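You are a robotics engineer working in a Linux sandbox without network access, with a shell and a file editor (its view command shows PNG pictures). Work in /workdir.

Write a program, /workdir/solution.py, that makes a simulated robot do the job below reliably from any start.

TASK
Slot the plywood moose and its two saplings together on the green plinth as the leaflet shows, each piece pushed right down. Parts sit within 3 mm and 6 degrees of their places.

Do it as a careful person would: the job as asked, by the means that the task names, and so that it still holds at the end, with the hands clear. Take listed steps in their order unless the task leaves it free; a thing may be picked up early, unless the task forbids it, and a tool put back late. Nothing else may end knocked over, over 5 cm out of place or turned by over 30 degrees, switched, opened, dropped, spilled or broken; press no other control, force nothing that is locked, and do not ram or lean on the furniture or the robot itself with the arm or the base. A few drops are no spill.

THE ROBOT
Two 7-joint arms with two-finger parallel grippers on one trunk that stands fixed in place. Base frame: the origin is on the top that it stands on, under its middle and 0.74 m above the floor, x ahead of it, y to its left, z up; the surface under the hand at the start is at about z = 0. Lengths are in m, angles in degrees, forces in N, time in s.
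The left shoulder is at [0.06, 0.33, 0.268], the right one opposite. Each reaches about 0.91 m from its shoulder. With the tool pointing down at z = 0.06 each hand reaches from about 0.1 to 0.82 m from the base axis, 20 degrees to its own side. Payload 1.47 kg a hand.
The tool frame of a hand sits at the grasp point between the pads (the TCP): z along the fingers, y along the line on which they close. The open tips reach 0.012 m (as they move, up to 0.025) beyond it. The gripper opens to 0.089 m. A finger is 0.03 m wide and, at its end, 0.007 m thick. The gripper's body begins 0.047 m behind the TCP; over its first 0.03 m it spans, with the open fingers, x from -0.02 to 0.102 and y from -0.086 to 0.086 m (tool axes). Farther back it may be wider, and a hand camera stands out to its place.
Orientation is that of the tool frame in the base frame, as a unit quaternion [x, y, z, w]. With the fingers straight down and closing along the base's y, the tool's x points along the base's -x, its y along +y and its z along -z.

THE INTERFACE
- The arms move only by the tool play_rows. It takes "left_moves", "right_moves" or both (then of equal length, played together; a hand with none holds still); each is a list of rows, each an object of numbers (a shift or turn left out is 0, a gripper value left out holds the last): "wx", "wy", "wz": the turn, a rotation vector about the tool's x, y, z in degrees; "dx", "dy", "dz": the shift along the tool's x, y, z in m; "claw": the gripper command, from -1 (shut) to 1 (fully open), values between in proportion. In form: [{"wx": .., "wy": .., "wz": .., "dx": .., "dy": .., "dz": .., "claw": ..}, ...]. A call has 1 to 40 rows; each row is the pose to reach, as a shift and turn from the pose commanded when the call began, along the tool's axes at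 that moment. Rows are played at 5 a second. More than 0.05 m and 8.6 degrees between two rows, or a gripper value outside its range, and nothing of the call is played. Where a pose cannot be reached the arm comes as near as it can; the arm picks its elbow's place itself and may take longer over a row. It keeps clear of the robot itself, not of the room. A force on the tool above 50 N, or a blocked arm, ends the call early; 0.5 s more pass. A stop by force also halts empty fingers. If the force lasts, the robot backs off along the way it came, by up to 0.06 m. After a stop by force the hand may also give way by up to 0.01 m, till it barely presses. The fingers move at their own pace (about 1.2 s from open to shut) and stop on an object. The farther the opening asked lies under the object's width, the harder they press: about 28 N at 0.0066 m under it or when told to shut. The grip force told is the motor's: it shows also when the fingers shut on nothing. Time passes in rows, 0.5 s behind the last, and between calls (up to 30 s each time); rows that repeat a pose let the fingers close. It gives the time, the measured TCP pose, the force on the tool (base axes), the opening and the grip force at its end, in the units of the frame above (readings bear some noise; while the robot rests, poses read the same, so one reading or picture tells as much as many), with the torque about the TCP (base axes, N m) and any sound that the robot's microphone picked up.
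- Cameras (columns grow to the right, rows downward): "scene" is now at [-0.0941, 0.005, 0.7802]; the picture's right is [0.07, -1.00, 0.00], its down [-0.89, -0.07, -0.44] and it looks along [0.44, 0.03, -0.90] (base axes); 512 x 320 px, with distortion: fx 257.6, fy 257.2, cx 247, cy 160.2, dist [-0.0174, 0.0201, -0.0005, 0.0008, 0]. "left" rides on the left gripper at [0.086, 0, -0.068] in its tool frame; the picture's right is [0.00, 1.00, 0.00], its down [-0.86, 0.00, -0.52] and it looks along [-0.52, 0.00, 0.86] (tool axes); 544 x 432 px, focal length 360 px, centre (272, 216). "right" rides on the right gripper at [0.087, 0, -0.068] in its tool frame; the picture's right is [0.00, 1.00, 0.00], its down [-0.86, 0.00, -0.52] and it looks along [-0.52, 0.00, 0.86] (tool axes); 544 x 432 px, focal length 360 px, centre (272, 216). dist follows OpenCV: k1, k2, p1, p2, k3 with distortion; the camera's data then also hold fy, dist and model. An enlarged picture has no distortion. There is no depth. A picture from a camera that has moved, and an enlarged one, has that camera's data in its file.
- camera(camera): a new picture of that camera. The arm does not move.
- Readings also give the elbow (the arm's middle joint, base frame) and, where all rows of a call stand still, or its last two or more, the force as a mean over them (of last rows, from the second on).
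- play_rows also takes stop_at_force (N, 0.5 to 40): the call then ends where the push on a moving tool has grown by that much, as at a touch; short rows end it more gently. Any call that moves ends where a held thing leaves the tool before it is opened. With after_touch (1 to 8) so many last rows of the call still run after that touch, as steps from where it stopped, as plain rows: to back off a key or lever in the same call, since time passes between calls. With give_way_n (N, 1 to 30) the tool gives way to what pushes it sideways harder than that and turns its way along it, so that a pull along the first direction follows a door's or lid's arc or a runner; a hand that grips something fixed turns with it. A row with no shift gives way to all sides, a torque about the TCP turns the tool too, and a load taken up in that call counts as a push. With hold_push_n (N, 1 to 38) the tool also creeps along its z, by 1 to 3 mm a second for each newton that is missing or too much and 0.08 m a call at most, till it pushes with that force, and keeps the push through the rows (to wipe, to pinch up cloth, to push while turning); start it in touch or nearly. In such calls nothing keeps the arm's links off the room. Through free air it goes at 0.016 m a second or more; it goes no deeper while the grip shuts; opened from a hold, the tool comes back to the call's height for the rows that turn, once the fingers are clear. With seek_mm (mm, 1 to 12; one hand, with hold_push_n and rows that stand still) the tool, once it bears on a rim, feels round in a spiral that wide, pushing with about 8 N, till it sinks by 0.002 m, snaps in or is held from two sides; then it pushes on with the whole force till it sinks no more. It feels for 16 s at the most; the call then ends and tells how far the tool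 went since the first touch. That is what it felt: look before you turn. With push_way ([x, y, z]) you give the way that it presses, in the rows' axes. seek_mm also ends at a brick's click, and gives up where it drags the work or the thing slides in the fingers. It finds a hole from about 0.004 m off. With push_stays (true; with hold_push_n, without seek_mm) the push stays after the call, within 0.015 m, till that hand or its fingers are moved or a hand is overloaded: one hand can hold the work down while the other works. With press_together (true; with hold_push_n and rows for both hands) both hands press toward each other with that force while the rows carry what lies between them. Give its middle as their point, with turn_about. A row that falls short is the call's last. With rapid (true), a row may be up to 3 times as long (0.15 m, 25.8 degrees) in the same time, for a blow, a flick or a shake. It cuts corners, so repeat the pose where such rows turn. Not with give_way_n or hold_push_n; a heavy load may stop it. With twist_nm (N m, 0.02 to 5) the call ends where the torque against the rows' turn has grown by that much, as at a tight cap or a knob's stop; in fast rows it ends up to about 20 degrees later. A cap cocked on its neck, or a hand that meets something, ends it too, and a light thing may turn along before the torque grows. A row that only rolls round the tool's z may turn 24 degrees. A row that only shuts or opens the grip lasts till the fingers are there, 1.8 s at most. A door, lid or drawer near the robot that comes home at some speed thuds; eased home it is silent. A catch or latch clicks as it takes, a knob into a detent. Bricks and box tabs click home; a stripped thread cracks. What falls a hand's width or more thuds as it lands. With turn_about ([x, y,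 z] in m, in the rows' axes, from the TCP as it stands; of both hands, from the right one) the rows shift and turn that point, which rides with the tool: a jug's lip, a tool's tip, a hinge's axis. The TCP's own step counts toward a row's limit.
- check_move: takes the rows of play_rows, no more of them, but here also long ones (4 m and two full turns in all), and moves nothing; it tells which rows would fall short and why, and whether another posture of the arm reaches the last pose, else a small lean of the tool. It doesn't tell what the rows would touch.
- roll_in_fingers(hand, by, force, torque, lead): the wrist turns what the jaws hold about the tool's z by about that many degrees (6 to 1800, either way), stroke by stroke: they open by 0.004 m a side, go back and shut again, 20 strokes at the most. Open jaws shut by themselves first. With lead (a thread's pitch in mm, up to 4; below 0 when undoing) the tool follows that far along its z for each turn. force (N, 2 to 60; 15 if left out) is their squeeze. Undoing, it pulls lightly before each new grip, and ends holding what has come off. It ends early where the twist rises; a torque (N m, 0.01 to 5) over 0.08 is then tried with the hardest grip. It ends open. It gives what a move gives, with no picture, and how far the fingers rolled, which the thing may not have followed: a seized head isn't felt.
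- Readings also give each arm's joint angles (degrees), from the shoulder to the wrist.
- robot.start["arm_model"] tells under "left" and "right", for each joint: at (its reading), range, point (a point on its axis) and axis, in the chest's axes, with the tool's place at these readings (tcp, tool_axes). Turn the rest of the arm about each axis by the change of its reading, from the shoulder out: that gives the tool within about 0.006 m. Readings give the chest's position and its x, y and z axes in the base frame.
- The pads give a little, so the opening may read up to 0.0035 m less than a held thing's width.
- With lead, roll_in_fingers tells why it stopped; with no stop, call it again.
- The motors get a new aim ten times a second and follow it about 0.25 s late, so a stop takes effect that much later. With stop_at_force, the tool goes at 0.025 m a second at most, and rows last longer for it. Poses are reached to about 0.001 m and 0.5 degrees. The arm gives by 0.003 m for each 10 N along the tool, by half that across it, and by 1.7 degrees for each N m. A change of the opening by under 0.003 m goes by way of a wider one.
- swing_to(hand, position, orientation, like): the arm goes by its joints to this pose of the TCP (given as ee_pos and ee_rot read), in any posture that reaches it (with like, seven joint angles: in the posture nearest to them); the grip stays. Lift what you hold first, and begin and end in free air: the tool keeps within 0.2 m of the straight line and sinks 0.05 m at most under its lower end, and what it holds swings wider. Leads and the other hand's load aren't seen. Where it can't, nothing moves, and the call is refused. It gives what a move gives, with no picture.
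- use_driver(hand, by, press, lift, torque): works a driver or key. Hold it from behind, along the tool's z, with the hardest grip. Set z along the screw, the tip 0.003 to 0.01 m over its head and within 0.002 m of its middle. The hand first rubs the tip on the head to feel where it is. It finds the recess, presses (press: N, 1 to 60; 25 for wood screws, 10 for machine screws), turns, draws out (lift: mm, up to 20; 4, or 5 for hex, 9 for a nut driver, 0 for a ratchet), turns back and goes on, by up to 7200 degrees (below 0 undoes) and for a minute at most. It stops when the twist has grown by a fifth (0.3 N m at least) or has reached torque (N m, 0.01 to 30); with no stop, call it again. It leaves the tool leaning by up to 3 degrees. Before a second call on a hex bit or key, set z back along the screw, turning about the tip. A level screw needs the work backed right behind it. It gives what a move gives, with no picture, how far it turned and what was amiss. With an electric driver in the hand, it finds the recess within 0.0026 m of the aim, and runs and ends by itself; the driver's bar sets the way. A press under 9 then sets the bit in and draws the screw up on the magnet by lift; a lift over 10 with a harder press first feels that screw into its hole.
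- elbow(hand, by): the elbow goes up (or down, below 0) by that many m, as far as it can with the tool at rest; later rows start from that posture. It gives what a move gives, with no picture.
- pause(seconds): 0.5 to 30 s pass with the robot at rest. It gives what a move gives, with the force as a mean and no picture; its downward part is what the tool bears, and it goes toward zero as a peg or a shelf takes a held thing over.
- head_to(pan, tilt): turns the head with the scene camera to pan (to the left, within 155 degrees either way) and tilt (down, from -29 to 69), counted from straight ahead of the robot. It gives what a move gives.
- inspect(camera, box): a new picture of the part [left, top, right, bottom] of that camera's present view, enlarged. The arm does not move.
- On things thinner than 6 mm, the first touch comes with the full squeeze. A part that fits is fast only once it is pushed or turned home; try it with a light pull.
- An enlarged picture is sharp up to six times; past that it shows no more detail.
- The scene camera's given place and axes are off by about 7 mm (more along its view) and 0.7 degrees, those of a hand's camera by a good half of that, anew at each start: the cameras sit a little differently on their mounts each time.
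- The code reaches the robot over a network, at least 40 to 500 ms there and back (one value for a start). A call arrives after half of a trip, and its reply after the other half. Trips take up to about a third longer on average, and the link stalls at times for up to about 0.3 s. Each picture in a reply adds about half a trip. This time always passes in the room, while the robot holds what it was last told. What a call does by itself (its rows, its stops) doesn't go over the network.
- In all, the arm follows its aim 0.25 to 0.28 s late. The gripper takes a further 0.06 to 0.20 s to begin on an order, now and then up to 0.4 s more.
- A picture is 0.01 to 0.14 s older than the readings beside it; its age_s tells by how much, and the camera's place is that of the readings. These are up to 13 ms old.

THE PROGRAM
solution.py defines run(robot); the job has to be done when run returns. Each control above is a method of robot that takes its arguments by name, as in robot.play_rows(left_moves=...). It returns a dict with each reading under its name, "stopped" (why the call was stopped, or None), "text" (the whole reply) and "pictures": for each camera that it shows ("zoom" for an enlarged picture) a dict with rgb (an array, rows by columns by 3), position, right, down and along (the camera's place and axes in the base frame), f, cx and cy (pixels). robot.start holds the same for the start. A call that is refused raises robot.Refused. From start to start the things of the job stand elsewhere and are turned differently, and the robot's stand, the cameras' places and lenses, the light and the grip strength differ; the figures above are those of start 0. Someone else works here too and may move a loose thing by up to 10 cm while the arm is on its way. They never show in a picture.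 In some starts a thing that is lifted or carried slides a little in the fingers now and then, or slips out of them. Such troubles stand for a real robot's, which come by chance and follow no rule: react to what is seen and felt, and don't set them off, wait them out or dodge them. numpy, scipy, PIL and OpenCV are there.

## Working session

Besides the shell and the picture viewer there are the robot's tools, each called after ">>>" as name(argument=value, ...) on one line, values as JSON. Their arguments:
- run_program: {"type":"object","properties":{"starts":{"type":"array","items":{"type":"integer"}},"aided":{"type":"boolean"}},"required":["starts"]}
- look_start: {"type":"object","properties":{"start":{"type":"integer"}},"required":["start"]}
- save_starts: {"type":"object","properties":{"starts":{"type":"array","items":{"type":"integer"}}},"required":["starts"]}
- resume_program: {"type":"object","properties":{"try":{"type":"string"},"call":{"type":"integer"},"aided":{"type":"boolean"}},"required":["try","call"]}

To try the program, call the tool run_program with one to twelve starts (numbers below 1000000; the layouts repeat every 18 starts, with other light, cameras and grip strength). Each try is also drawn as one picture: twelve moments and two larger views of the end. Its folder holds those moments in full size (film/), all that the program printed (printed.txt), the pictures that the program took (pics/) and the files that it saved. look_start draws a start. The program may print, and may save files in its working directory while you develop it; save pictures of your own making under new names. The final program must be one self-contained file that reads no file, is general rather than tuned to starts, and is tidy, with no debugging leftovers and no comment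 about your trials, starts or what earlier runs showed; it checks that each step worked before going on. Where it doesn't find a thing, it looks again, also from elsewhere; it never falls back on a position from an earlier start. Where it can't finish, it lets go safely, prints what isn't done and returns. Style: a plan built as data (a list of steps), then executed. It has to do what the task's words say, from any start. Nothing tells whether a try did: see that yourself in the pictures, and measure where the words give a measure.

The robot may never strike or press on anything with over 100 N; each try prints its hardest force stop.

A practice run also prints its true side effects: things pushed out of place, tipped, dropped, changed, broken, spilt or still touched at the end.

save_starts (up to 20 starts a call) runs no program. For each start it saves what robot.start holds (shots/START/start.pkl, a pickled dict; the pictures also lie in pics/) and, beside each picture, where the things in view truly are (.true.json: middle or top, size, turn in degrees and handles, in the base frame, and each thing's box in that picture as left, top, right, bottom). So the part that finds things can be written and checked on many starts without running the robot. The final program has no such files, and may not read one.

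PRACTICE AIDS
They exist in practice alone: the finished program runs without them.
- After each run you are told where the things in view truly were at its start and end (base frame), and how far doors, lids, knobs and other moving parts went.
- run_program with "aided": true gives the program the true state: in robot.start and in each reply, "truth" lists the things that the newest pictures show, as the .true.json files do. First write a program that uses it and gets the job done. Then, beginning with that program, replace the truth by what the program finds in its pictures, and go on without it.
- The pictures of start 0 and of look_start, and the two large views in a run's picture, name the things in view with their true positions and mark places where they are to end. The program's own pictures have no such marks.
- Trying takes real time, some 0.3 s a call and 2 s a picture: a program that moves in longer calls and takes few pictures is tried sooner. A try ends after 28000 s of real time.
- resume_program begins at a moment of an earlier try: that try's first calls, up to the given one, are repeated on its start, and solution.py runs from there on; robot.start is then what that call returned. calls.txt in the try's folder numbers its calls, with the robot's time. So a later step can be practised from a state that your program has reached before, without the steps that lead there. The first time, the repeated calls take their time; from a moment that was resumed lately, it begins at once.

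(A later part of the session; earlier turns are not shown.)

```bash
cd /workdir; cat src/50_arm.py src/60_rig.py
```

```text
# ---------------------------------------------------------------- the arms

TOOL_DOWN = np.diag([-1.0, 1.0, -1.0])
CAMERA_IN_TOOL = pose((0.0865, 0.0, -0.0677), turn("y", -31.13) @ turn("z", 90))
WIDEST = 0.089
HAND_BALLS = np.array([(0, 0, -290), (0, 0, -190), (0, 15, -115), (0, -15, -115), (86, 0, -72),
                       (0, 45, -50), (0, -45, -50), (0, 0, 5), (0, 0, 5)]) * MM
LINK_BALLS, LOAD_BALLS = 11, 24
RADII = np.array([55, 55, 50, 55, 50, 50, 50, 50, 40, 45, 45, 45, 45, 50, 50, 25, 30, 30, 20, 20]
                 + [10] * LOAD_BALLS) * MM
PAD = Shape([rectangle(0, -25, 33, 50)], 8.5, spacing=20)
FINGER_BACK = Shape([rectangle(0, -45, 24, 70)], 22, spacing=20)
GRIPPER_BODY = Shape([rectangle(0, -135, 78, 150)], 105, spacing=50)
CAMERA_HOUSING = Shape([rectangle(68, -82, 72, 66)], 32, spacing=50)


class Trouble(Exception):
    """Something did not go as planned."""


class NoWay(Trouble):
    """An arm cannot get to where it should."""


def tip_reach(gap):
    """How far the finger tips stand beyond the tool point; the fingers swing on 55 mm links."""
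    return np.sqrt(0.055 ** 2 - (gap / 2 - 0.009) ** 2) - 0.030


class Arm:
    """One arm: its kinematics, its readings and its straight moves."""

    def __init__(self, rig, name):
        model, chest = rig.robot.start["arm_model"][name], np.array(rig.robot.start["chest position"])
        self.rig, self.name, self.side = rig, name, 1 if name == "left" else -1
        self.zero, self.limits = np.array(model["at"]), np.array(model["range"])
        self.pivots, self.axes = np.array(model["point"]) + chest, unit(np.array(model["axis"]))
        self.zero_tool = pose(np.array(model["tcp"]) + chest, np.array(model["tool_axes"]).T)
        self.lens = Lens()
        self.aim, self.sweep = self.tool, np.zeros((0, 7))
        self.held, self.grip = None, None

    def reading(self, what):
        return np.array(self.rig.reply[f"{self.name}_{what}"], float)

    @property
    def tool(self):
        return pose(self.reading("ee_pos"), Rotation.from_quat(self.reading("ee_rot")).as_matrix())

    @property
    def angles(self):
        return self.reading("joint angles")

    @property
    def gap(self):
        return float(np.clip(self.reading("finger_gap"), 0, WIDEST))

    def chain(self, angles):
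        """Tool poses, joint pivots and joint axes for rows of joint angles."""
        vectors = self.axes * np.radians(angles - self.zero)[..., None]
        turns = Rotation.from_rotvec(vectors.reshape(-1, 3)).as_matrix().reshape(-1, 7, 3, 3)
        joints = np.tile(np.eye(4), (len(angles), 7, 1, 1))
        joints[..., :3, :3] = turns
        joints[..., :3, 3] = self.pivots - np.einsum("njab,jb->nja", turns, self.pivots)
        for k in range(1, 7):
            joints[:, k] = joints[:, k - 1] @ joints[:, k]
        pivots = np.einsum("njab,jb->nja", joints[..., :3, :3], self.pivots) + joints[..., :3, 3]
        return joints[:, 6] @ self.zero_tool, pivots, np.einsum("njab,jb->nja", joints[..., :3, :3], self.axes)

    def solve(self, tools, seeds):
        """Joint angles for the tool poses, keeping each seed's upper-arm twist, and which were found."""
        angles = seeds.copy()
        reached, _, axes = self.chain(angles)
        x_now, x_wanted = reached[:, :3, 0], tools[:, :3, 0]
        angles[:, 6] += np.degrees(np.arctan2(np.sum(np.cross(x_now, x_wanted) * axes[:, 6], axis=1),
                                              np.sum(x_now * x_wanted, axis=1)))
        active = np.arange(len(angles))
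        for _ in range(25):
            reached, pivots, axes = self.chain(angles[active])
            twist = Rotation.from_matrix(tools[active, :3, :3] @ reached[:, :3, :3].transpose(0, 2, 1))
            error = np.c_[tools[active, :3, 3] - reached[:, :3, 3], 0.3 * twist.as_rotvec()]
            rates = np.concatenate([np.cross(axes, reached[:, None, :3, 3] - pivots), 0.3 * axes], axis=2)
            rates[:, 2] = 0
            step = rates @ np.linalg.solve(rates.transpose(0, 2, 1) @ rates + 1e-4 * np.eye(6), error[..., None])
            angles[active] += np.degrees(step[..., 0] / np.maximum(1, 2 * np.abs(step).max(axis=1)))
            active = active[norm(error, axis=1) > 0.5 * MM]
            if not len(active):
                break
        angles[:, ::2] = (angles[:, ::2] + 180) % 360 - 180
        return angles, ~np.isin(np.arange(len(angles)), active)

    def seeds(self, tools):
        """Starting postures for each tool pose: several elbow twists, with the wrist either way over."""
        away = tools[:, :3, 3] - 0.2 * tools[:, :3, 2] - self.pivots[0]
        bearing = np.degrees(np.arctan2(away[:, 1], away[:, 0])) * self.axes[0, 2]
        kinds = [(-twist, -15, twist, 120, 0, 75, 0) for twist in (0, -20, 20, -40, 40, -60, 60)]
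        kinds += [(-twist, -5, twist, 120, 180, -70, 0) for twist in (-30, 30, -50, 50)]
        return np.array(kinds, float) + bearing[:, None, None] * np.eye(7)[0]

    def balls(self, angles):
        """Centres of the spheres (of RADII) that cover the arm, the hand and its load in each posture."""
        tools, pivots, axes = self.chain(angles)
        shoulder, elbow, wrist = pivots[:, 1], pivots[:, 3], pivots[:, 4]
        upper = unit(pivots[:, 2] - shoulder)
        fore = axes[:, 4] * np.sign(np.sum(axes[:, 4] * (wrist - elbow), axis=1, keepdims=True))
        inward, elbow_out, wrist_out = (self.side * sign * axes[:, k] for sign, k in ((-1, 1), (1, 3), (1, 5)))
        links = [shoulder + 0.085 * inward, shoulder + 0.07 * inward + 0.11 * upper, shoulder + 0.2 * upper,
                 elbow, elbow + 0.075 * elbow_out, wrist - 0.3 * fore + 0.06 * elbow_out, wrist - 0.28 * fore,
                 wrist - 0.19 * fore, wrist - 0.09 * fore + 0.06 * wrist_out, wrist + 0.065 * wrist_out, wrist]
        hand = HAND_BALLS.copy()
        hand[-2:, 1] = np.array([1, -1]) * (self.gap / 2 + 0.003)
        load = moved(self.grip, self.held.shape.spaced(LOAD_BALLS)) if self.held else np.zeros((LOAD_BALLS, 3))
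        hand = np.einsum("nab,kb->nka", tools[:, :3, :3], np.vstack([hand, load])) + tools[:, None, :3, 3]
        return np.concatenate([np.stack(links, axis=1), hand], axis=1)

    def solids(self, tool=None):
        """Blocks that stand for the hand in pictures; the fingers come first."""
        tool = self.tool if tool is None else tool
        blocks = [(shape, (0, sign * (self.gap / 2 + shape.half), tip_reach(self.gap) + MM))
                  for shape in (PAD, FINGER_BACK) for sign in (1, -1)]
        blocks += [(GRIPPER_BODY, (0, 0, 0)), (CAMERA_HOUSING, (0, 0, 0))]
        return [Part("hand", shape, tool @ pose(offset)) for shape, offset in blocks]

    def play(self, goals, gap=None, **options):
        """Plays tool poses as rows and keeps track of the commanded pose; tells why it stopped, if it did."""
        steps = [step_between(self.aim, goal) for goal in goals]
        rows = [dict(zip(("dx", "dy", "dz", "wx", "wy", "wz"), map(float, np.r_[step[:3], np.degrees(step[3:])])))
                for step in steps]
        if gap is not None:
            rows = [dict(row, claw=float(2 * gap / WIDEST - 1)) for row in rows]
        stopped = self.rig.call("play_rows", **{f"{self.name}_moves": rows}, **options)["stopped"]
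        self.aim = self.tool if stopped or "hold_push_n" in options else goals[-1]
        return stopped

    def glide(self, goal, pace=0.03, rest=1, **options):
        """Moves the tool straight to the goal, by pace metres a row at most, and rests there for some rows."""
        step = step_between(self.aim, goal)
        count = int(np.clip(np.ceil(max(norm(step[:3]) / pace, np.degrees(norm(step[3:])) / 6)), 1, 40 - rest))
        return self.play([self.aim @ nudge(step * k / count) for k in range(1, count + 1)] + [goal] * rest, **options)

    def set_gap(self, gap):
        self.play([self.aim] * 2, gap=gap)
# ---------------------------------------------------------------- the robot in its room

CAMERA_POST = np.linspace((0.02, 0.0, 0.08), (-0.14, 0.0, 0.85), 16)
JOINT_WEIGHTS = np.array([2, 2, 2, 2, 2, 2, 1]) / 600
Posture = namedtuple("Posture", "route angles cost crowding")


class Rig:
    """The robot: both arms, the room that they may use, and the things that they must clear."""

    def __init__(self, robot):
        self.robot, self.reply = robot, robot.start
        self.arms = {name: Arm(self, name) for name in ("left", "right")}
        self.scene = []
        self.width = {name: abs(arm.pivots[0, 1]) + 0.14 for name, arm in self.arms.items()}
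        self.front = 0.40

    def call(self, control, **arguments):
        try:
            reply = getattr(self.robot, control)(**arguments)
        except self.robot.Refused as refusal:
            raise Trouble(f"{control} was refused: {refusal}") from refusal
        if "left_ee_pos" in reply:
            self.reply = reply
        for arm in self.arms.values():
            if arm.held:
                arm.held.pose = arm.tool @ arm.grip
        return reply

    def other(self, arm):
        return self.arms["right" if arm.name == "left" else "left"]

    def nearest_first(self, point):
        return sorted(self.arms.values(), key=lambda arm: -arm.side * point[1])

    def room_clearance(self, arm, balls):
        """How far each posture keeps from the walls, the leaflet, the table, the camera post and its own foot."""
        x, y, z = balls.transpose(2, 0, 1)
        leaflet = np.maximum(0.9 * (self.front + 0.45 * z - x), z - 0.28)
        post = cKDTree(CAMERA_POST).query(balls)[0] - 0.05
        room = np.minimum.reduce([self.width["left"] - y, self.width["right"] + y, leaflet, 0.66 - x, z + 0.02, post])
        foot = cKDTree(np.linspace(arm.pivots[0] * (1, 1, 0), arm.pivots[0], 6)).query(balls[:, LINK_BALLS:])[0] - 0.05
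        room[:, LINK_BALLS:] = np.minimum(room[:, LINK_BALLS:], foot)
        return (room - RADII).min(axis=1)

    def arm_clearance(self, arm, balls):
        """How far each posture keeps from the other arm, as it stands and as it is about to move."""
        other = self.other(arm)
        angles = np.vstack([other.angles, other.sweep])
        centres = np.vstack([*other.balls(angles), other.pivots[0], other.pivots[0] * (1, 1, 0.5)])
        radii = np.r_[np.tile(RADII, len(angles)), 0.065, 0.065]
        gaps = [cKDTree(centres[radii == radius]).query(balls)[0] - radius for radius in np.unique(radii)]
        return (np.min(gaps, axis=0) - RADII).min(axis=1)

    def kit_clearance(self, arm, balls):
        """How far the hand and its load keep from the things on the table in each posture."""
        loads = [each.held for each in self.arms.values()]
        points = [moved(part.pose, part.shape.points[::8]) for part in self.scene if part not in loads]
        gaps = cKDTree(np.vstack([-UP, *points])).query(balls[:, LINK_BALLS:], distance_upper_bound=0.2)[0]
        return (gaps - RADII[LINK_BALLS:]).min(axis=1)

    def postures(self, arm, routes, costs=0.0):
        """The postures in which the arm can follow routes (lists of tool poses, joined by straight moves)."""
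        def tightness(clearance):
            return np.where(clearance < 0, np.inf, np.maximum(0, 1 - clearance / 0.04) ** 2)

        routes = np.array(routes)
        seeds = arm.seeds(routes[:, 0])
        numbers = np.repeat(np.arange(len(routes)), seeds.shape[1])
        cost = np.broadcast_to(costs, len(routes))[numbers].astype(float)
        crowding, trail = np.zeros(len(cost)), seeds.reshape(-1, 1, 7)
        for k in range(routes.shape[1]):
            angles, found = arm.solve(routes[numbers, k], trail[:, -1])
            margins = np.minimum(angles - arm.limits[:, 0], arm.limits[:, 1] - angles) + (0, 0, 0, 5, 0, 0, -5)
            keep = found & (margins.min(axis=1) > 7) & ((k == 0) | (np.abs(angles - trail[:, -1]).max(axis=1) < 90))
            if not keep.any():
                return []
            trail = np.concatenate([trail, angles[:, None]], axis=1)
            numbers, cost, crowding, trail, angles, margins = (
                table[keep] for table in (numbers, cost, crowding, trail, angles, margins))
            balls = arm.balls(angles)
            crowding += tightness(self.arm_clearance(arm, balls) - 0.02)
            cost += tightness(self.room_clearance(arm, balls)) + (tightness(self.kit_clearance(arm, balls)) if k == 0 else 0)
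            cost += np.sum(np.maximum(0, 1 - margins / 30) ** 2, axis=1)
            cost += np.maximum(0, 1 - np.abs(angles[:, 5]) / 30) + np.maximum(0, 1 - angles[:, 3] / 40)
        first = trail[:, 1]
        cost += 0.5 * (first[:, 2] / 60) ** 2 + 0.6 * (first[:, 5] < 0) + np.abs(first - arm.angles) @ JOINT_WEIGHTS
        return [Posture(numbers[k], trail[k, 1:], cost[k], crowding[k]) for k in np.argsort(cost) if cost[k] < np.inf]

    def way_is_clear(self, arm, start, end, strict=False):
        """Whether a swing between two postures keeps clear; near its ends it may be as tight as they are."""
        angles = np.linspace(start, end, 8 + int(np.abs(end - start).max() / 6))
        path = arm.chain(angles)[0][:, :3, 3]
        straight = np.linspace(path[0], path[-1], len(path))
        if path[:, 2].min() < straight[:, 2].min() - 0.04 or cKDTree(straight).query(path)[0].max() > 0.18:
            return False
        balls = arm.balls(angles)
        for clearance, need in ((self.room_clearance, 0.0), (self.kit_clearance, 0.02), (self.arm_clearance, 0.01)):
            gaps = clearance(arm, balls)
            if gaps.min() < min(need, gaps[0] - 0.003, need if strict else gaps[-1] - 0.003):
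                return False
        return True

    def detour(self, arm, end):
        """A posture by way of which two clear swings lead to the end, or None."""
        start, dice = arm.angles, np.random.default_rng(0)
        ways = start + (end - start) * dice.uniform(-0.1, 1.1, (120, 1)) + dice.normal(size=(120, 7)) * (25, 15, 25, 25, 10, 25, 30)
        ways = np.clip(ways - (0, 0, 0, 20, 0, 0, 0), arm.limits[:, 0] + 12, arm.limits[:, 1] - 12)
        lengths = (np.abs(ways - start) + np.abs(ways - end)) @ JOINT_WEIGHTS
        return next((way for way in ways[np.argsort(lengths)]
                     if self.way_is_clear(arm, start, way, strict=True) and self.way_is_clear(arm, way, end)), None)

    def swing(self, arm, angles, tool=None):
        tool = arm.chain(angles[None])[0][0] if tool is None else tool
        arm.aim = arm.tool
        reply = self.call("swing_to", hand=arm.name, position=tool[:3, 3].tolist(), like=angles.tolist(),
                          orientation=Rotation.from_matrix(tool[:3, :3]).as_quat().tolist())
        arrived = not reply["stopped"] and gap_between(arm.tool, tool)[0] < 0.01
        arm.aim = tool if arrived else arm.tool
        if not arrived:
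            raise Trouble(f"the {arm.name} arm was stopped on its way: {reply['stopped']}")

    def try_travel(self, arm, routes, postures):
        """Swings to the best of the postures to which a way is found, and gives that posture."""
        postures = sorted((each for each in postures if each.crowding < np.inf), key=lambda each: each.cost + each.crowding)
        for batch in (postures[:6], postures[6:30]):
            direct = next((each for each in batch if self.way_is_clear(arm, arm.angles, each.angles[0])), None)
            for posture in [direct] if direct else batch[:3]:
                way = None if direct else self.detour(arm, posture.angles[0])
                if direct or way is not None:
                    if way is not None:
                        self.swing(arm, way)
                    self.swing(arm, posture.angles[0], routes[posture.route][0])
                    return posture
        return None

    def park(self, arm):
        """Takes a hand up and out to its own side."""
        spots = [(x, arm.side * (self.width[arm.name] - inset), z)
                 for x in (0.3, 0.4) for inset in (0.13, 0.2, 0.27) for z in (0.42, 0.5)]
        routes = [[pose(spot, turn("z", yaw) @ TOOL_DOWN)] for spot in spots for yaw in range(0, 360, 60)]
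        self.try_travel(arm, routes, self.postures(arm, routes, [-8 * arm.side * route[0][1, 3] for route in routes]))

    def travel(self, arm, routes, costs=0.0, may_clear=True):
        """Swings the arm to the start of the best of the routes, after clearing the other arm away if that helps."""
        postures = self.postures(arm, routes, costs)
        may_clear = may_clear and bool(postures)
        hampered = may_clear and min(each.cost + each.crowding for each in postures) > postures[0].cost + 1.5
        posture = None if hampered else self.try_travel(arm, routes, postures)
        if posture is None and may_clear:
            self.park(self.other(arm))
            posture = self.try_travel(arm, routes, self.postures(arm, routes, costs))
        if posture is None:
            raise NoWay(f"the {arm.name} arm finds no clear way")
        return posture

    def aim_camera(self, arm, target, distances, headings, pitches, cost_of=lambda eye: 0.0, may_clear=True):
        """Takes a hand to where its camera looks at the target; the values listed first are preferred."""
        routes, costs = [], []
        for (i, distance), (j, heading), (k, pitch) in product(*map(enumerate, (distances, headings, pitches))):
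            tools = [gaze(target, distance, heading, pitch, roll) for roll in (0, 180)]
            cost = cost_of((tools[0] @ CAMERA_IN_TOOL)[:3, 3]) + i / len(distances) + j / len(headings) + k / len(pitches)
            for tool in tools:
                if tool[2, 3] > 0.14:
                    routes.append([tool])
                    costs.append(cost)
        self.travel(arm, routes, costs, may_clear)
        self.call("pause", seconds=0.5)

    def picture(self, arm, around=None):
        """A view from a hand's camera: all of it, or enlarged to the given points."""
        box = None if around is None else self.frame(arm, around)
        if box is None:
            reply = self.call("camera", camera=arm.name)
        else:
            reply = self.call("inspect", camera=arm.name, box=box)
        blockers = arm.solids()[:4] + self.other(arm).solids()
        return View(next(iter(reply["pictures"].values())), (arm.tool @ CAMERA_IN_TOOL)[:3, 3], arm.lens, blockers)

    def frame(self, arm, points):
        """The box of the camera's picture that holds the points, if that is worth enlarging."""
        picture = self.robot.start["pictures"][arm.name]
        size = np.array(picture["rgb"].shape[1::-1])
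        local = moved(inv(arm.tool @ CAMERA_IN_TOOL @ arm.lens.correction), points)
        pixels = (picture["cx"], picture["cy"]) + picture["f"] * local[:, :2] / np.maximum(local[:, 2:], 0.02)
        low, high = np.clip(pixels.min(axis=0) - 12, 0, size), np.clip(pixels.max(axis=0) + 12, 0, size)
        share = max(np.max((high - low) / size), 1 / 6)
        if share > 0.9:
            return None
        corner = np.clip((low + high - share * size) / 2, 0, size * (1 - share))
        return [int(value) for value in np.r_[corner, corner + share * size]]


def gaze(target, distance, heading, pitch, roll=0):
    """The tool pose whose camera looks at the target along a heading, pitch degrees downward."""
    axes = turn("z", heading) @ turn("y", 90 + pitch) @ turn("z", 90 + roll)
    return pose(np.asarray(target) - distance * axes[:, 2], axes) @ inv(CAMERA_IN_TOOL)
```

```bash
cd /workdir; cat src/70_scout.py src/80_build.py; cat dev/dbg.py dev/devlib.py dev/mk.sh
```

```text
# ---------------------------------------------------------------- finding the kit

ON_TABLE = spread((6, 6, 0.3), (0.05, 0.05, 3))
IN_SLOT = spread((3, 0.5, 0.4), (3, 0.5, 0.6))
FINE = (3, 2, 1, 0.5, 0.3)
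HALF_TURN = upright(0, 0, 0, 180)
SURVEY_SPOTS = [(0.36, -0.2), (0.36, 0.2), (0.3, 0.0), (0.3, 0.45), (0.3, -0.42), (0.2, 0.22), (0.2, -0.22)]
ALL_ROUND = (0, 180, 30, -30, 150, -150, 90, -90)


def levelled(place):
    return upright(*place[:2, 3], 0, yaw_of(place))


def slot_poses(stand):
    """For each slot of a stand, the ways in which a piece may stand in it."""
    if stand.shape is BODY_HOLDER:
        return [[stand.pose @ way @ pose((-20.3 * MM, 0, 12 * MM)) for way in (np.eye(4), HALF_TURN)]]
    return [[stand.pose @ pose((x * MM, 0, 12 * MM), turn("y", lean) @ turn("z", 90)) for lean in (0, 4.5, -4.5)]
            for x in RACK_SLOTS]


class Scout:
    """Finds the plinth, the stands and the pieces with the hand cameras, and keeps track of them."""

    def __init__(self, rig, pieces):
        self.rig, self.pieces, self.scene = rig, pieces, rig.scene
        self.plinth, self.stands = Part("plinth", PLINTH, np.eye(4)), []

    def group(self, base):
        return [base] + [piece for piece in self.pieces if piece.support is base]

    def look(self, target, distances, headings, pitches, around=None):
        """A view of the target by whichever free hand can get it, or None."""
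        for arm in self.rig.nearest_first(target):
            if not arm.held:
                try:
                    self.rig.aim_camera(arm, target, distances, headings, pitches)
                except NoWay:
                    continue
                return self.rig.picture(arm, around)
        return None

    def survey(self, spots):
        """Views of the table from high above, one spot after another."""
        for spot in spots:
            view = self.look((*spot, 0), (0.6, 0.5), ALL_ROUND, (90, 75, 60))
            if view:
                yield view

    def find_kit(self):
        overviews = list(self.survey(SURVEY_SPOTS[:2]))
        for view in chain(overviews, self.survey(SURVEY_SPOTS * 2)):
            if self.spot_plinth(view) and self.calibrate():
                break
        else:
            raise Trouble("the plinth was not found")
        for view in chain(overviews, self.survey(SURVEY_SPOTS[2:] + SURVEY_SPOTS)):
            self.spot_stands(view)
            if all(piece.support for piece in self.pieces):
                return

    def spot_plinth(self, view):
        starts = search(view, PLINTH, TABLE, count=2)
        return best_fit([self.plinth], starts, [view], [], ON_TABLE, (4, 2, 1)) > 0.45

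    def calibrate(self):
        """Finds how each camera sits on its hand from views all round the plinth."""
        plinth, views = self.plinth, []
        for arm, heading in product(self.rig.arms.values(), (0, 90, 180, 270)):
            try:
                self.rig.aim_camera(arm, plinth.pose[:3, 3] + 0.02 * UP, (0.3, 0.38),
                                    heading + np.array([0, -25, 25]), (60, 75))
            except NoWay:
                continue
            views.append(self.rig.picture(arm, plinth.corners))
        lenses = [arm.lens for arm in self.rig.arms.values()]
        fit([plinth], views, [], ON_TABLE, (12, 9, 6, 4, 3) + FINE, lenses=lenses)
        good = [[view for view in views if view.lens is lens and agreement([plinth], [view], []) > 0.55] for lens in lenses]
        if min(map(len, good)) < 2 or sum(map(len, good)) < len(views) - 1:
            for lens in lenses:
                lens.correction = np.eye(4)
            return False
        for lens, own in zip(lenses, good):
            colours = np.vstack([skin_colours(view, plinth, []) for view in own])
            lens.cast = np.median(tint(colours), axis=0) - tint(GREEN)
        self.scene.append(plinth)
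        return True

    def spot_stands(self, view):
        for name, shape in (("rack", RACK), ("holder", BODY_HOLDER)):
            wanted = [piece for piece in self.pieces if (piece.name == "body") == (shape is BODY_HOLDER)]
            for start in search(view, shape, TABLE) if not all(piece.support for piece in wanted) else []:
                stand, missing = Part(name, shape, start), [piece for piece in wanted if not piece.support]
                taken = any(norm(start[:2, 3] - known.pose[:2, 3]) < 0.085 for known in [self.plinth] + self.stands)
                if missing and not taken and best_fit([stand], [start], [view], self.scene, ON_TABLE, (4, 2, 1)) > 0.3:
                    self.examine(stand, missing)

    def examine(self, stand, missing):
        """Takes a close look at a stand, and adds it to the scene if it holds missing pieces."""
        centre, box = stand.pose[:3, 3] + 0.04 * UP, moved(stand.pose, list(product((-0.14, 0.14), (-0.08, 0.08), (0.05,))))
        views = [self.look(centre, (0.34, 0.4), yaw_of(stand.pose) + aside + np.array([90, -90]), (60, 75), box)
                 for aside in (15, -15)]
        views = [view for view in views if view]
        best, starts = [], search(views[0], stand.shape, near(stand.pose, 0.12), count=3) if views else []
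        for start in starts:
            trial = Part(stand.name, stand.shape, start)
            if best_fit([trial], [start], views, self.scene, ON_TABLE, FINE):
                found = self.identify(trial, missing, views)
                if sum(score for score, _, _ in found) > sum(score for score, _, _ in best):
                    best, stand.pose = found, trial.pose
        for _, piece, place in best:
            piece.pose, piece.support = place, stand
        if best:
            self.stands.append(stand)
            self.scene.extend(self.group(stand))
            self.widen_room(stand)

    def identify(self, stand, missing, views):
        """Which of the missing pieces stand in a stand's slots: (likeness, piece, pose) for each."""
        slots, trials = slot_poses(stand), {}
        for (k, ways), shape in product(enumerate(slots), {piece.shape for piece in missing}):
            trial, scene = Part("trial", shape, ways[0]), self.scene + [stand]
            trials[k, shape] = best_fit([trial], ways, views, scene, IN_SLOT, (2, 1)), trial.pose
        scores = np.array([[trials[k, piece.shape][0] for piece in missing] for k in range(len(slots))])
        return [(scores[k, n], missing[n], trials[k, missing[n].shape][1])
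                for k, n in zip(*linear_sum_assignment(-scores)) if scores[k, n] > 0]

    def widen_room(self, base):
        """Where a thing stands there is room for a hand around it."""
        x, y, _ = base.pose[:3, 3]
        side = "left" if y > 0 else "right"
        self.rig.width[side] = max(self.rig.width[side], abs(y) + 0.24)
        self.rig.front = max(self.rig.front, x + 0.045)

    def confirm(self, base, views):
        """Whether the views show a stand or the plinth about where it was; its pose is brought up to date."""
        return best_fit(self.group(base), [levelled(base.pose)], views, self.scene, ON_TABLE, FINE) > 0.33

    def relocate(self, base):
        """Looks for a stand or the plinth that is no longer where it was."""
        last = levelled(base.pose)
        spots = [last[:2, 3] + shift for shift in ((0, 0), (0, 0.1), (0, -0.1), (-0.08, 0))]
        for view in self.survey(spots):
            starts = [start @ way for start in search(view, base.shape, near(last, 0.25)) for way in (np.eye(4), HALF_TURN)]
            starts = [start for start in starts if gap_between(last, start)[1] < 90]
            if best_fit(self.group(base), starts, [view], self.scene, ON_TABLE, (4, 2, 1)) > 0.33:
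                return
        raise Trouble(f"the {base.name} was not found again")


def near(place, reach):
    return place[:2, 3] + np.array([[-reach], [reach]])
# ---------------------------------------------------------------- the job

# seat: x, y, z of the piece's foot on the plinth (mm) and its turn; depth: how far it slides into its slot;
# hold: where on the piece the finger tips go (x, z); push: the force that takes it right down.
Step = namedtuple("Step", "piece seat depth hold push")
PLAN = [
    Step("sapling", (16, 43, 10, 0), 12, (0, 39), 10),
    Step("sapling", (-16, -43, 10, 0), 12, (0, 39), 10),
    Step("leg", (64, 0, 10, 90), 12, (0, 78), 10),
    Step("leg", (-64, 0, 10, 90), 12, (0, 78), 10),
    Step("body", (0, 0, 80, 0), 34, (32, 40), 10),
    Step("belly rib", (-32, 0, 84, 90), 50, (0, 57), 10),
    Step("belly rib", (0, 0, 84, 90), 51, (0, 57), 10),
    Step("shoulder rib", (32, 0, 78, 90), 68, (0, 72), 10),
    Step("scarf", (92, 0, 110, 90), 44, (0, 51), 3),
    Step("muzzle", (158, 0, 118, 90), 37, (0, 42), 3),
    Step("antlers", (124, 0, 132, 90), 34, (0, 38), 3),
]
IN_FINGERS = spread((5, 0.3, 5), (0.2, 8, 0.2))
SLIDING = np.array([1, 0, 1, 0, 1, 0])


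class Builder:
    """Carries out the steps of the plan."""

    def __init__(self, robot):
        self.rig = Rig(robot)
        self.pieces = [Part(step.piece, PIECES[step.piece]) for step in PLAN]
        self.scout = Scout(self.rig, self.pieces)
        self.plinth, self.scene = self.scout.plinth, self.rig.scene

    def seats(self, step):
        """The poses in which a step's piece is in its place; all but the body fit either way round."""
        seat = self.plinth.pose @ upright(*np.array(step.seat[:3]) * MM, step.seat[3])
        return [seat] if step.piece == "body" else [seat, seat @ HALF_TURN]

    def route(self, piece, place, grip):
        """The tool poses for taking a piece straight down to a place from above everything near it."""
        tops = [part.corners[:, 2].max() for part in self.scene
                if part is not piece and norm(part.corners[:, :2] - place[:2, 3], axis=1).min() < 0.15]
        return [shifted(place, rise * UP) @ inv(grip) for rise in (max(tops + [0.1]) + 0.03 - place[2, 3], 0)]

    def choose_grip(self, step, piece):
        """The best way to both take and place a piece: its cost, the arm, and the piece's pose in the tool's axes."""
        tips = pose((step.hold[0] * MM, 0, step.hold[1] * MM))
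        ways = list(product((0, 180), (0, 12, 24)))
        grips = [inv(tips @ pose(turn=turn("z", flip) @ turn("y", tilt) @ TOOL_DOWN) @ pose((0, 0, -tip_reach(PLY * MM))))
                 for flip, tilt in ways]
        seats, options = self.seats(step), []
        for arm in self.rig.arms.values():
            taking = self.rig.postures(arm, [self.route(piece, upright_in_slot(piece), grip) for grip in grips])
            placing = self.rig.postures(arm, [self.route(piece, seat, grip) for grip in grips for seat in seats])
            across = sum(max(0, 0.05 - arm.side * place[1, 3]) for place in (piece.pose, seats[0]))
            for k, (_, tilt) in enumerate(ways):
                cost = 6 * across + tilt / 10 + min((each.cost for each in taking if each.route == k), default=np.inf)
                cost += min((each.cost for each in placing if each.route // len(seats) == k), default=np.inf)
                options.append((cost, arm, grips[k]))
        return min(options, key=lambda option: option[0])

    def fetch(self, step, piece):
        """Lifts a piece out of its stand and gives the arm that holds it."""
        rig, stand = self.rig, piece.support
        cost, arm, grip = self.choose_grip(step, piece)
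        if cost == np.inf:
            raise NoWay(f"no hand can take the {piece.name} to its place")
        arm.set_gap(0.02 + 2 * piece.shape.high[1] * abs(piece.pose[2, 1]))
        rig.travel(arm, [self.route(piece, upright_in_slot(piece), grip)])
        for height in (step.hold[1] * MM - piece.shape.high[1] - 0.02, None):
            around = np.vstack([part.corners for part in self.scout.group(stand)])
            views = [rig.picture(arm, around)]
            if not self.scout.confirm(stand, views) or not best_fit([piece], [piece.pose], views, self.scene, IN_SLOT, FINE):
                raise Trouble(f"the {piece.name} is not where it was")
            above, at = self.route(piece, upright_in_slot(piece), grip)
            if height is not None:
                arm.glide(shifted(at, -height * UP), rest=2)
        if arm.glide(at, pace=0.004, stop_at_force=6):
            raise Trouble("the fingers met something")
        arm.set_gap(0)
        if abs(arm.gap - PLY * MM) > 3.5 * MM:
            raise Trouble("the fingers missed")
        arm.held, arm.grip, piece.support = piece, grip, None
        arm.glide(shifted(at, 0.02 * UP), pace=0.005, rest=0)
        arm.glide(above)
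        return arm

    def watch(self, arm, step, seat):
        """Takes the free hand to where it sees the held piece's face as it goes into its place."""
        piece, target = arm.held, seat[:3, 3] + (step.depth * MM + 0.01) * UP
        points = moved(shifted(seat, (step.depth + 4) * MM * UP), piece.shape.spaced(60) * (1, 0, 1))
        others = [part for part in self.scout.group(self.plinth)] + arm.solids(shifted(seat, (step.depth + 4) * MM * UP) @ inv(arm.grip))

        def hidden_share(eye):
            hidden = [part.shape.hides(moved(inv(part.pose), eye), moved(inv(part.pose), points)) for part in others]
            return 6 * np.any(hidden, axis=0).mean()

        headings = yaw_of(seat) + np.array([side + aside for aside in (20, -20, 0, 40, -40, 55, -55) for side in (90, -90)])
        distance = 0.2 + (piece.shape.high[0] - piece.shape.low[0]) / 3
        self.rig.aim_camera(self.rig.other(arm), target, (distance, distance + 0.08), headings, (35, 22, 50),
                            hidden_share, may_clear=False)

    def measure(self, arm, step, grip):
        """Looks from both hands at the held piece and at the plinth, and brings both up to date."""
        piece, seat = arm.held, self.seats(step)[0]
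        around = np.vstack([piece.corners, moved(seat, piece.shape.corners * (1.3, 8, 1))])
        views = [self.rig.picture(each, around) for each in self.rig.arms.values()]
        if not self.scout.confirm(self.plinth, views):
            raise Trouble("the plinth is not where it was")
        squared = arm.tool @ grip @ nudge(step_between(grip, arm.grip) * SLIDING)
        if not best_fit([piece], [squared], views, self.scene, IN_FINGERS, (5,) + FINE):
            raise Trouble("the piece is not seen in the fingers")
        arm.grip = inv(arm.tool) @ piece.pose
        note("measured", mmdeg(step_between(grip, arm.grip)), "plinth", self.plinth.pose[:3, 3] * 1000, yaw_of(self.plinth.pose))

    def place(self, arm, step):
        rig, piece, grip = self.rig, arm.held, arm.grip
        posture = rig.travel(arm, [self.route(piece, seat, grip) for seat in self.seats(step)])
        arm.sweep = posture.angles
        self.watch(arm, step, self.seats(step)[posture.route])
        arm.sweep = arm.sweep[:0]

        def raised(height):
            return shifted(self.seats(step)[posture.route], height * MM * UP) @ inv(arm.grip)

        def offset():
            return step_between(self.seats(step)[posture.route], piece.pose)

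        self.measure(arm, step, grip)
        arm.glide(raised(step.depth + 12), rest=0)
        arm.glide(raised(step.depth + 4), pace=0.002, rest=3)
        self.measure(arm, step, grip)
        note("hover", mmdeg(offset()))
        stopped = arm.play([raised(step.depth + 3 - k) for k in range(10)] + [raised(step.depth - 6)], stop_at_force=4)
        note("entry", stopped, mmdeg(offset()), arm.reading("contact_force"))
        if offset()[2] > (step.depth - 3) * MM:
            stopped = arm.play([arm.aim] * 5, hold_push_n=10, seek_mm=3)
            note("seek", rig.reply["text"][:400], mmdeg(offset()), arm.reading("contact_force"))
        stopped = arm.glide(shifted(arm.aim, -(offset()[2] + 0.001) * UP), pace=0.002, stop_at_force=step.push)
        note("down", stopped, mmdeg(offset()), arm.reading("contact_force"))
        stopped = arm.play([arm.aim] * 6, hold_push_n=step.push)
        note("push", stopped, mmdeg(offset()), arm.reading("contact_force"))
        self.measure(arm, step, grip)
        note("seated", mmdeg(offset()))
        arm.held, piece.support = None, self.plinth
        arm.set_gap(0.014)
        arm.glide(shifted(arm.aim, 0.03 * UP), pace=0.01, rest=0)
        arm.glide(self.route(piece, piece.pose, arm.grip)[0])
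        views = [rig.picture(rig.other(arm), np.vstack([part.corners for part in self.scout.group(self.plinth)]))]
        self.scout.confirm(self.plinth, views)
        best_fit([piece], [piece.pose], views, self.scene, spread(1.5, 1.5), FINE)
        note("released", mmdeg(offset()))

    def choose_heading(self):
        """The plinth is the same either way round; the head goes where it has more room."""
        def awkwardness(place):
            self.plinth.pose = place
            waiting = [(step, piece) for step, piece in zip(PLAN, self.pieces) if piece.support in self.scout.stands]
            head = np.vstack([moved(self.seats(step)[0], piece.shape.corners) for step, piece in waiting])
            around = np.vstack([CAMERA_POST] + [piece.corners for _, piece in waiting if piece.name != "body"])
            crowding = 100 * max(0, 0.08 - cKDTree(around).query(head)[0].min())
            return crowding + sum(min(self.choose_grip(step, piece)[0], 50) for step, piece in waiting[-3:])

        self.plinth.pose = min((self.plinth.pose, self.plinth.pose @ HALF_TURN), key=awkwardness)


def upright_in_slot(piece):
    return upright(*piece.pose[:3, 3], yaw_of(piece.pose))


def run(robot):
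    builder = Builder(robot)
    builder.scout.find_kit()
    builder.choose_heading()
    for step, piece in zip(PLAN, builder.pieces):
        note("STEP", step)
        builder.place(builder.fetch(step, piece), step)

# ---- dev helpers
import pickle, time, os
np.set_printoptions(precision=3, suppress=True, linewidth=200)
_LOG=open('log.txt','w',buffering=1); _n=[0,0]; _T0=time.time(); _RIG=[None]
def note(*a): print(*a,file=_LOG)
def mmdeg(s): return np.r_[s[:3]*1000,np.degrees(s[3:])].round(1)
_call=Rig.call
def _logged_call(self,control,**k):
    _RIG[0]=self; _n[1]+=1
    try: r=_call(self,control,**k)
    except Trouble as e: note(f'  [{_n[1]}] REFUSED',control,e); raise
    if control=='swing_to':
        a=self.arms[k['hand']]; note(f"  [{_n[1]}] t={r['t']:.0f}/{time.time()-_T0:.0f} swing {k['hand']}",np.array(k['position']),a.angles.round(),'off',np.abs(a.angles-k['like']).max().round(),r['stopped'] or '')
    elif r.get('stopped'): note(f'  [{_n[1]}] stopped',control,r['stopped'])
    import re
    m=re.search(r'[^\n]*(sound|thud|click)[^\n]*',r['text'])
    if m: note(f'  [{_n[1]}] SOUND',m.group(0)[:200])
    return r
Rig.call=_logged_call
_picture=Rig.picture
def _kept(self,arm,around=None):
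    v=_picture(self,arm,around); _n[0]+=1; v.n=_n[0]
    pic=dict(position=v.stated[:3,3],right=v.stated[:3,0],down=v.stated[:3,1],along=v.stated[:3,2],f=v.focal,cx=v.centre[0]+.5,cy=v.centre[1]+.5,rgb=v.rgb.astype(np.uint8))
    pickle.dump(dict(pic=pic,corr=v.lens.correction,cast=v.lens.cast,arm=arm.name,call=_n[1],tool=arm.tool,blockers=[b.pose for b in v.blockers],scene=[(p.name,p.pose) for p in self.scene]),open(f'v{_n[0]:03d}.pkl','wb'))
    return v
Rig.picture=_kept
_best_fit=best_fit
def best_fit(parts,starts,views,scene,doubt,reaches):
    o=parts[0].pose; r=_best_fit(parts,starts,views,scene,doubt,reaches)
    if parts[0].name!='trial': note(f'  [{_n[1]}] fit',parts[0].name,len(parts),'v',[v.n for v in views],f'{r:.2f}',mmdeg(step_between(o,parts[0].pose)) if r else f'({likeness(parts,views,scene):.2f})')
    return r
_ident=Scout.identify
def _identify(self,stand,missing,views):
    r=_ident(self,stand,missing,views); note('  identify',[(p.name,round(float(s),2)) for s,p,_ in r]); return r
Scout.identify=_identify
_cal=Scout.calibrate
def _calibrate(self):
    r=_cal(self); note('  calibrate',r,[(mmdeg(step_between(np.eye(4),a.lens.correction)),a.lens.cast) for a in self.rig.arms.values()],self.plinth.pose[:3,3],yaw_of(self.plinth.pose)); return r
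Scout.calibrate=_calibrate
import glob,sys,pickle,os
from PIL import Image
for f in sorted(glob.glob('/workdir/src/*.py')): exec(compile(open(f).read(),f,'exec'))
np.set_printoptions(precision=3,suppress=True,linewidth=160)
def draw(view,parts,scene,scale=1,gain=1.3,reach=0.5e-3):
    im=np.clip(255*(view.rgb/255)**(1/gain),0,255).astype(np.uint8)
    im=cv2.resize(im,None,fx=scale,fy=scale,interpolation=cv2.INTER_CUBIC)
    p,t=visible_edges(view,parts,scene)
    if len(p)>4:
        n,o,w=match_edges(view,p,t,reach); px,_=view.project(p); ppm=pixels_per_metre(view,p)
        for q,oo,ww in zip(px,o,w):
            ok=ww>0.2 and abs(oo)<max(0.8,0.3e-3*ppm)
            c=((q+0.5)*scale-0.5).round().astype(int)
            im[max(c[1],0):c[1]+1+(scale>1),max(c[0],0):c[0]+1+(scale>1)]=(0,255,255) if ok else (255,0,255)
    return im
def sheet(ims,cols,out='/workdir/tmp/a.png',rot=False):
    h=max(i.shape[0] for i in ims); w=max(i.shape[1] for i in ims)
    W=np.zeros((h*((len(ims)+cols-1)//cols),w*cols,3),np.uint8)
    for k,i in enumerate(ims):
        if rot: i=i[::-1,::-1]
        W[(k//cols)*h:(k//cols)*h+i.shape[0],(k%cols)*w:(k%cols)*w+i.shape[1]]=i
    Image.fromarray(W).save(out)
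def load(path,lens=None):
    d=pickle.load(open(path,'rb'))
    if lens is None:
        lens=Lens(); lens.correction=d.get('corr',np.eye(4))
    v=View(d['pic'],d['pic']['position'],lens); v.d=d
    shapes=[PAD,PAD,FINGER_BACK,FINGER_BACK]+[PAD,PAD,FINGER_BACK,FINGER_BACK,GRIPPER_BODY,CAMERA_HOUSING]
    if len(d['blockers'])==10: v.blockers=[Part('hand',s,p) for s,p in zip(shapes,d['blockers'])]
    return v
def bright(v,g=1.3): return np.clip(255*(v.rgb/255)**(1/g),0,255).astype(np.uint8)
def mmdeg(s): return np.r_[s[:3]*1000,np.degrees(s[3:])].round(2)
ORDER={'rackL':['leg','belly rib','shoulder rib','leg','belly rib'],'rackR':['sapling','scarf','sapling','muzzle','antlers']}
def truth_groups(s):
    from layouts import layout
    L,th=layout(s%18); G={}
    G['plinth']=[Part('plinth',PLINTH,upright(*L['plinth'][:2],0,L['plinth'][2]))]
    for r in ORDER:
        T=upright(*L[r][:2],0,L[r][2]); G[r]=[Part('rack',RACK,T)]
        for u,n in zip(RACK_SLOTS,ORDER[r]):
            G[r].append(Part(n,PIECES[n],T@pose((u*MM-(n=='leg')*.0005,0,.012),turn('y',5*(n=='leg'))@turn('z',90))))
    T=upright(*L['body'][:2],0,L['body'][2])
    G['holder']=[Part('holder',BODY_HOLDER,T@pose((-.0262,0,0))),Part('body',PIECES['body'],T@pose((-.0465,0,.012)))]
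    return G
#!/bin/bash
# mk.sh [extra files]: builds solution.py from src (+ extras)
cd /workdir; rm -f solution.py
for f in src/*.py "$@"; do cat $f >> solution.py; [ $f = src/00_head.py ] || printf '\n\n' >> solution.py; done
python3 - <<'P'
s=open('/workdir/solution.py').read().rstrip()+'\n'; open('/workdir/solution.py','w').write(s); compile(s,'s','exec')
P
```

View /workdir/runs/011_start14/film.png

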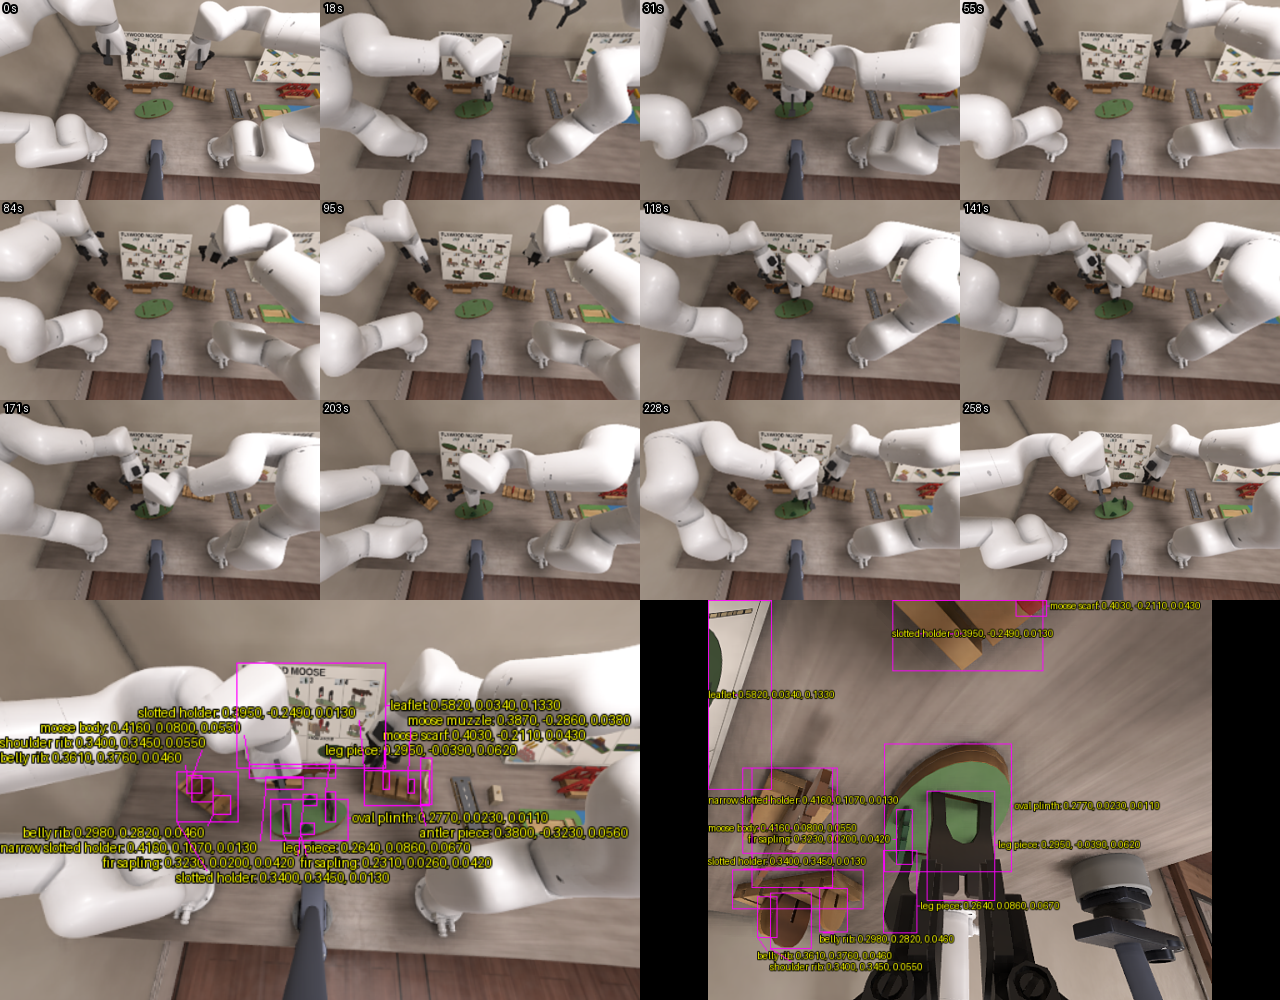

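```bash
cd /workdir; tail -12 runs/011_start14/calls.txt | cut -c1-400; cat runs/011_start14/printed.txt | tail -30 | cut -c1-300; ls runs/011_start14/film runs/011_start14/pics | tail -40
```

```text
134 238.2 s inspect
135 240.3 s play_rows
136 242.6 s swing_to
137 242.9 s inspect
138 245.1 s play_rows
139 245.3 s inspect
140 249.1 s play_rows
141 251.3 s play_rows
142 252.9 s play_rows
143 254.7 s play_rows
144 256.9 s swing_to
145 258.2 s swing_to
Traceback (most recent call last):
  File "solution.py", line 1155, in run
    builder.place(builder.fetch(step, piece), step)
    ~~~~~~~~~~~~~^^^^^^^^^^^^^^^^^^^^^^^^^^^^^^^^^^
  File "solution.py", line 1098, in place
    self.watch(arm, step, self.seats(step)[posture.route])
    ~~~~~~~~~~^^^^^^^^^^^^^^^^^^^^^^^^^^^^^^^^^^^^^^^^^^^^
  File "solution.py", line 1078, in watch
    self.rig.aim_camera(self.rig.other(arm), target, (distance, distance + 0.08), headings, (35, 22, 50),
    ~~~~~~~~~~~~~~~~~~~^^^^^^^^^^^^^^^^^^^^^^^^^^^^^^^^^^^^^^^^^^^^^^^^^^^^^^^^^^^^^^^^^^^^^^^^^^^^^^^^^^
  File "solution.py", line 793, in aim_camera
    self.travel(arm, routes, costs, may_clear)
    ~~~~~~~~~~~^^^^^^^^^^^^^^^^^^^^^^^^^^^^^^^
  File "solution.py", line 775, in travel
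    posture = None if hampered else self.try_travel(arm, routes, postures)
                                    ~~~~~~~~~~~~~~~^^^^^^^^^^^^^^^^^^^^^^^
  File "solution.py", line 759, in try_travel
    self.swing(arm, posture.angles[0], routes[posture.route][0])
    ~~~~~~~~~~^^^^^^^^^^^^^^^^^^^^^^^^^^^^^^^^^^^^^^^^^^^^^^^^^^
  File "solution.py", line 747, in swing
    raise Trouble(f"the {arm.name} arm was stopped on its way: {reply['stopped']}")
<run_path>.Trouble: the right arm was stopped on its way: stopped (left hand): the held thing left the tool; the commanded pose is now the measured one
098_zoom.json
098_zoom.png
101_zoom.json
101_zoom.png
110_zoom.json
110_zoom.png
111_zoom.json
111_zoom.png
115_zoom.json
115_zoom.png
116_zoom.json
116_zoom.png
122_zoom.json
122_zoom.png
123_zoom.json
123_zoom.png
127_zoom.json
127_zoom.png
131_zoom.json
131_zoom.png
133_zoom.json
133_zoom.png
144_zoom.json
144_zoom.png
145_zoom.json
145_zoom.png
148_zoom.json
148_zoom.png
149_zoom.json
149_zoom.png
155_zoom.json
155_zoom.png
156_zoom.json
156_zoom.png
160_zoom.json
160_zoom.png
164_zoom.json
164_zoom.png
166_zoom.json
166_zoom.png
```

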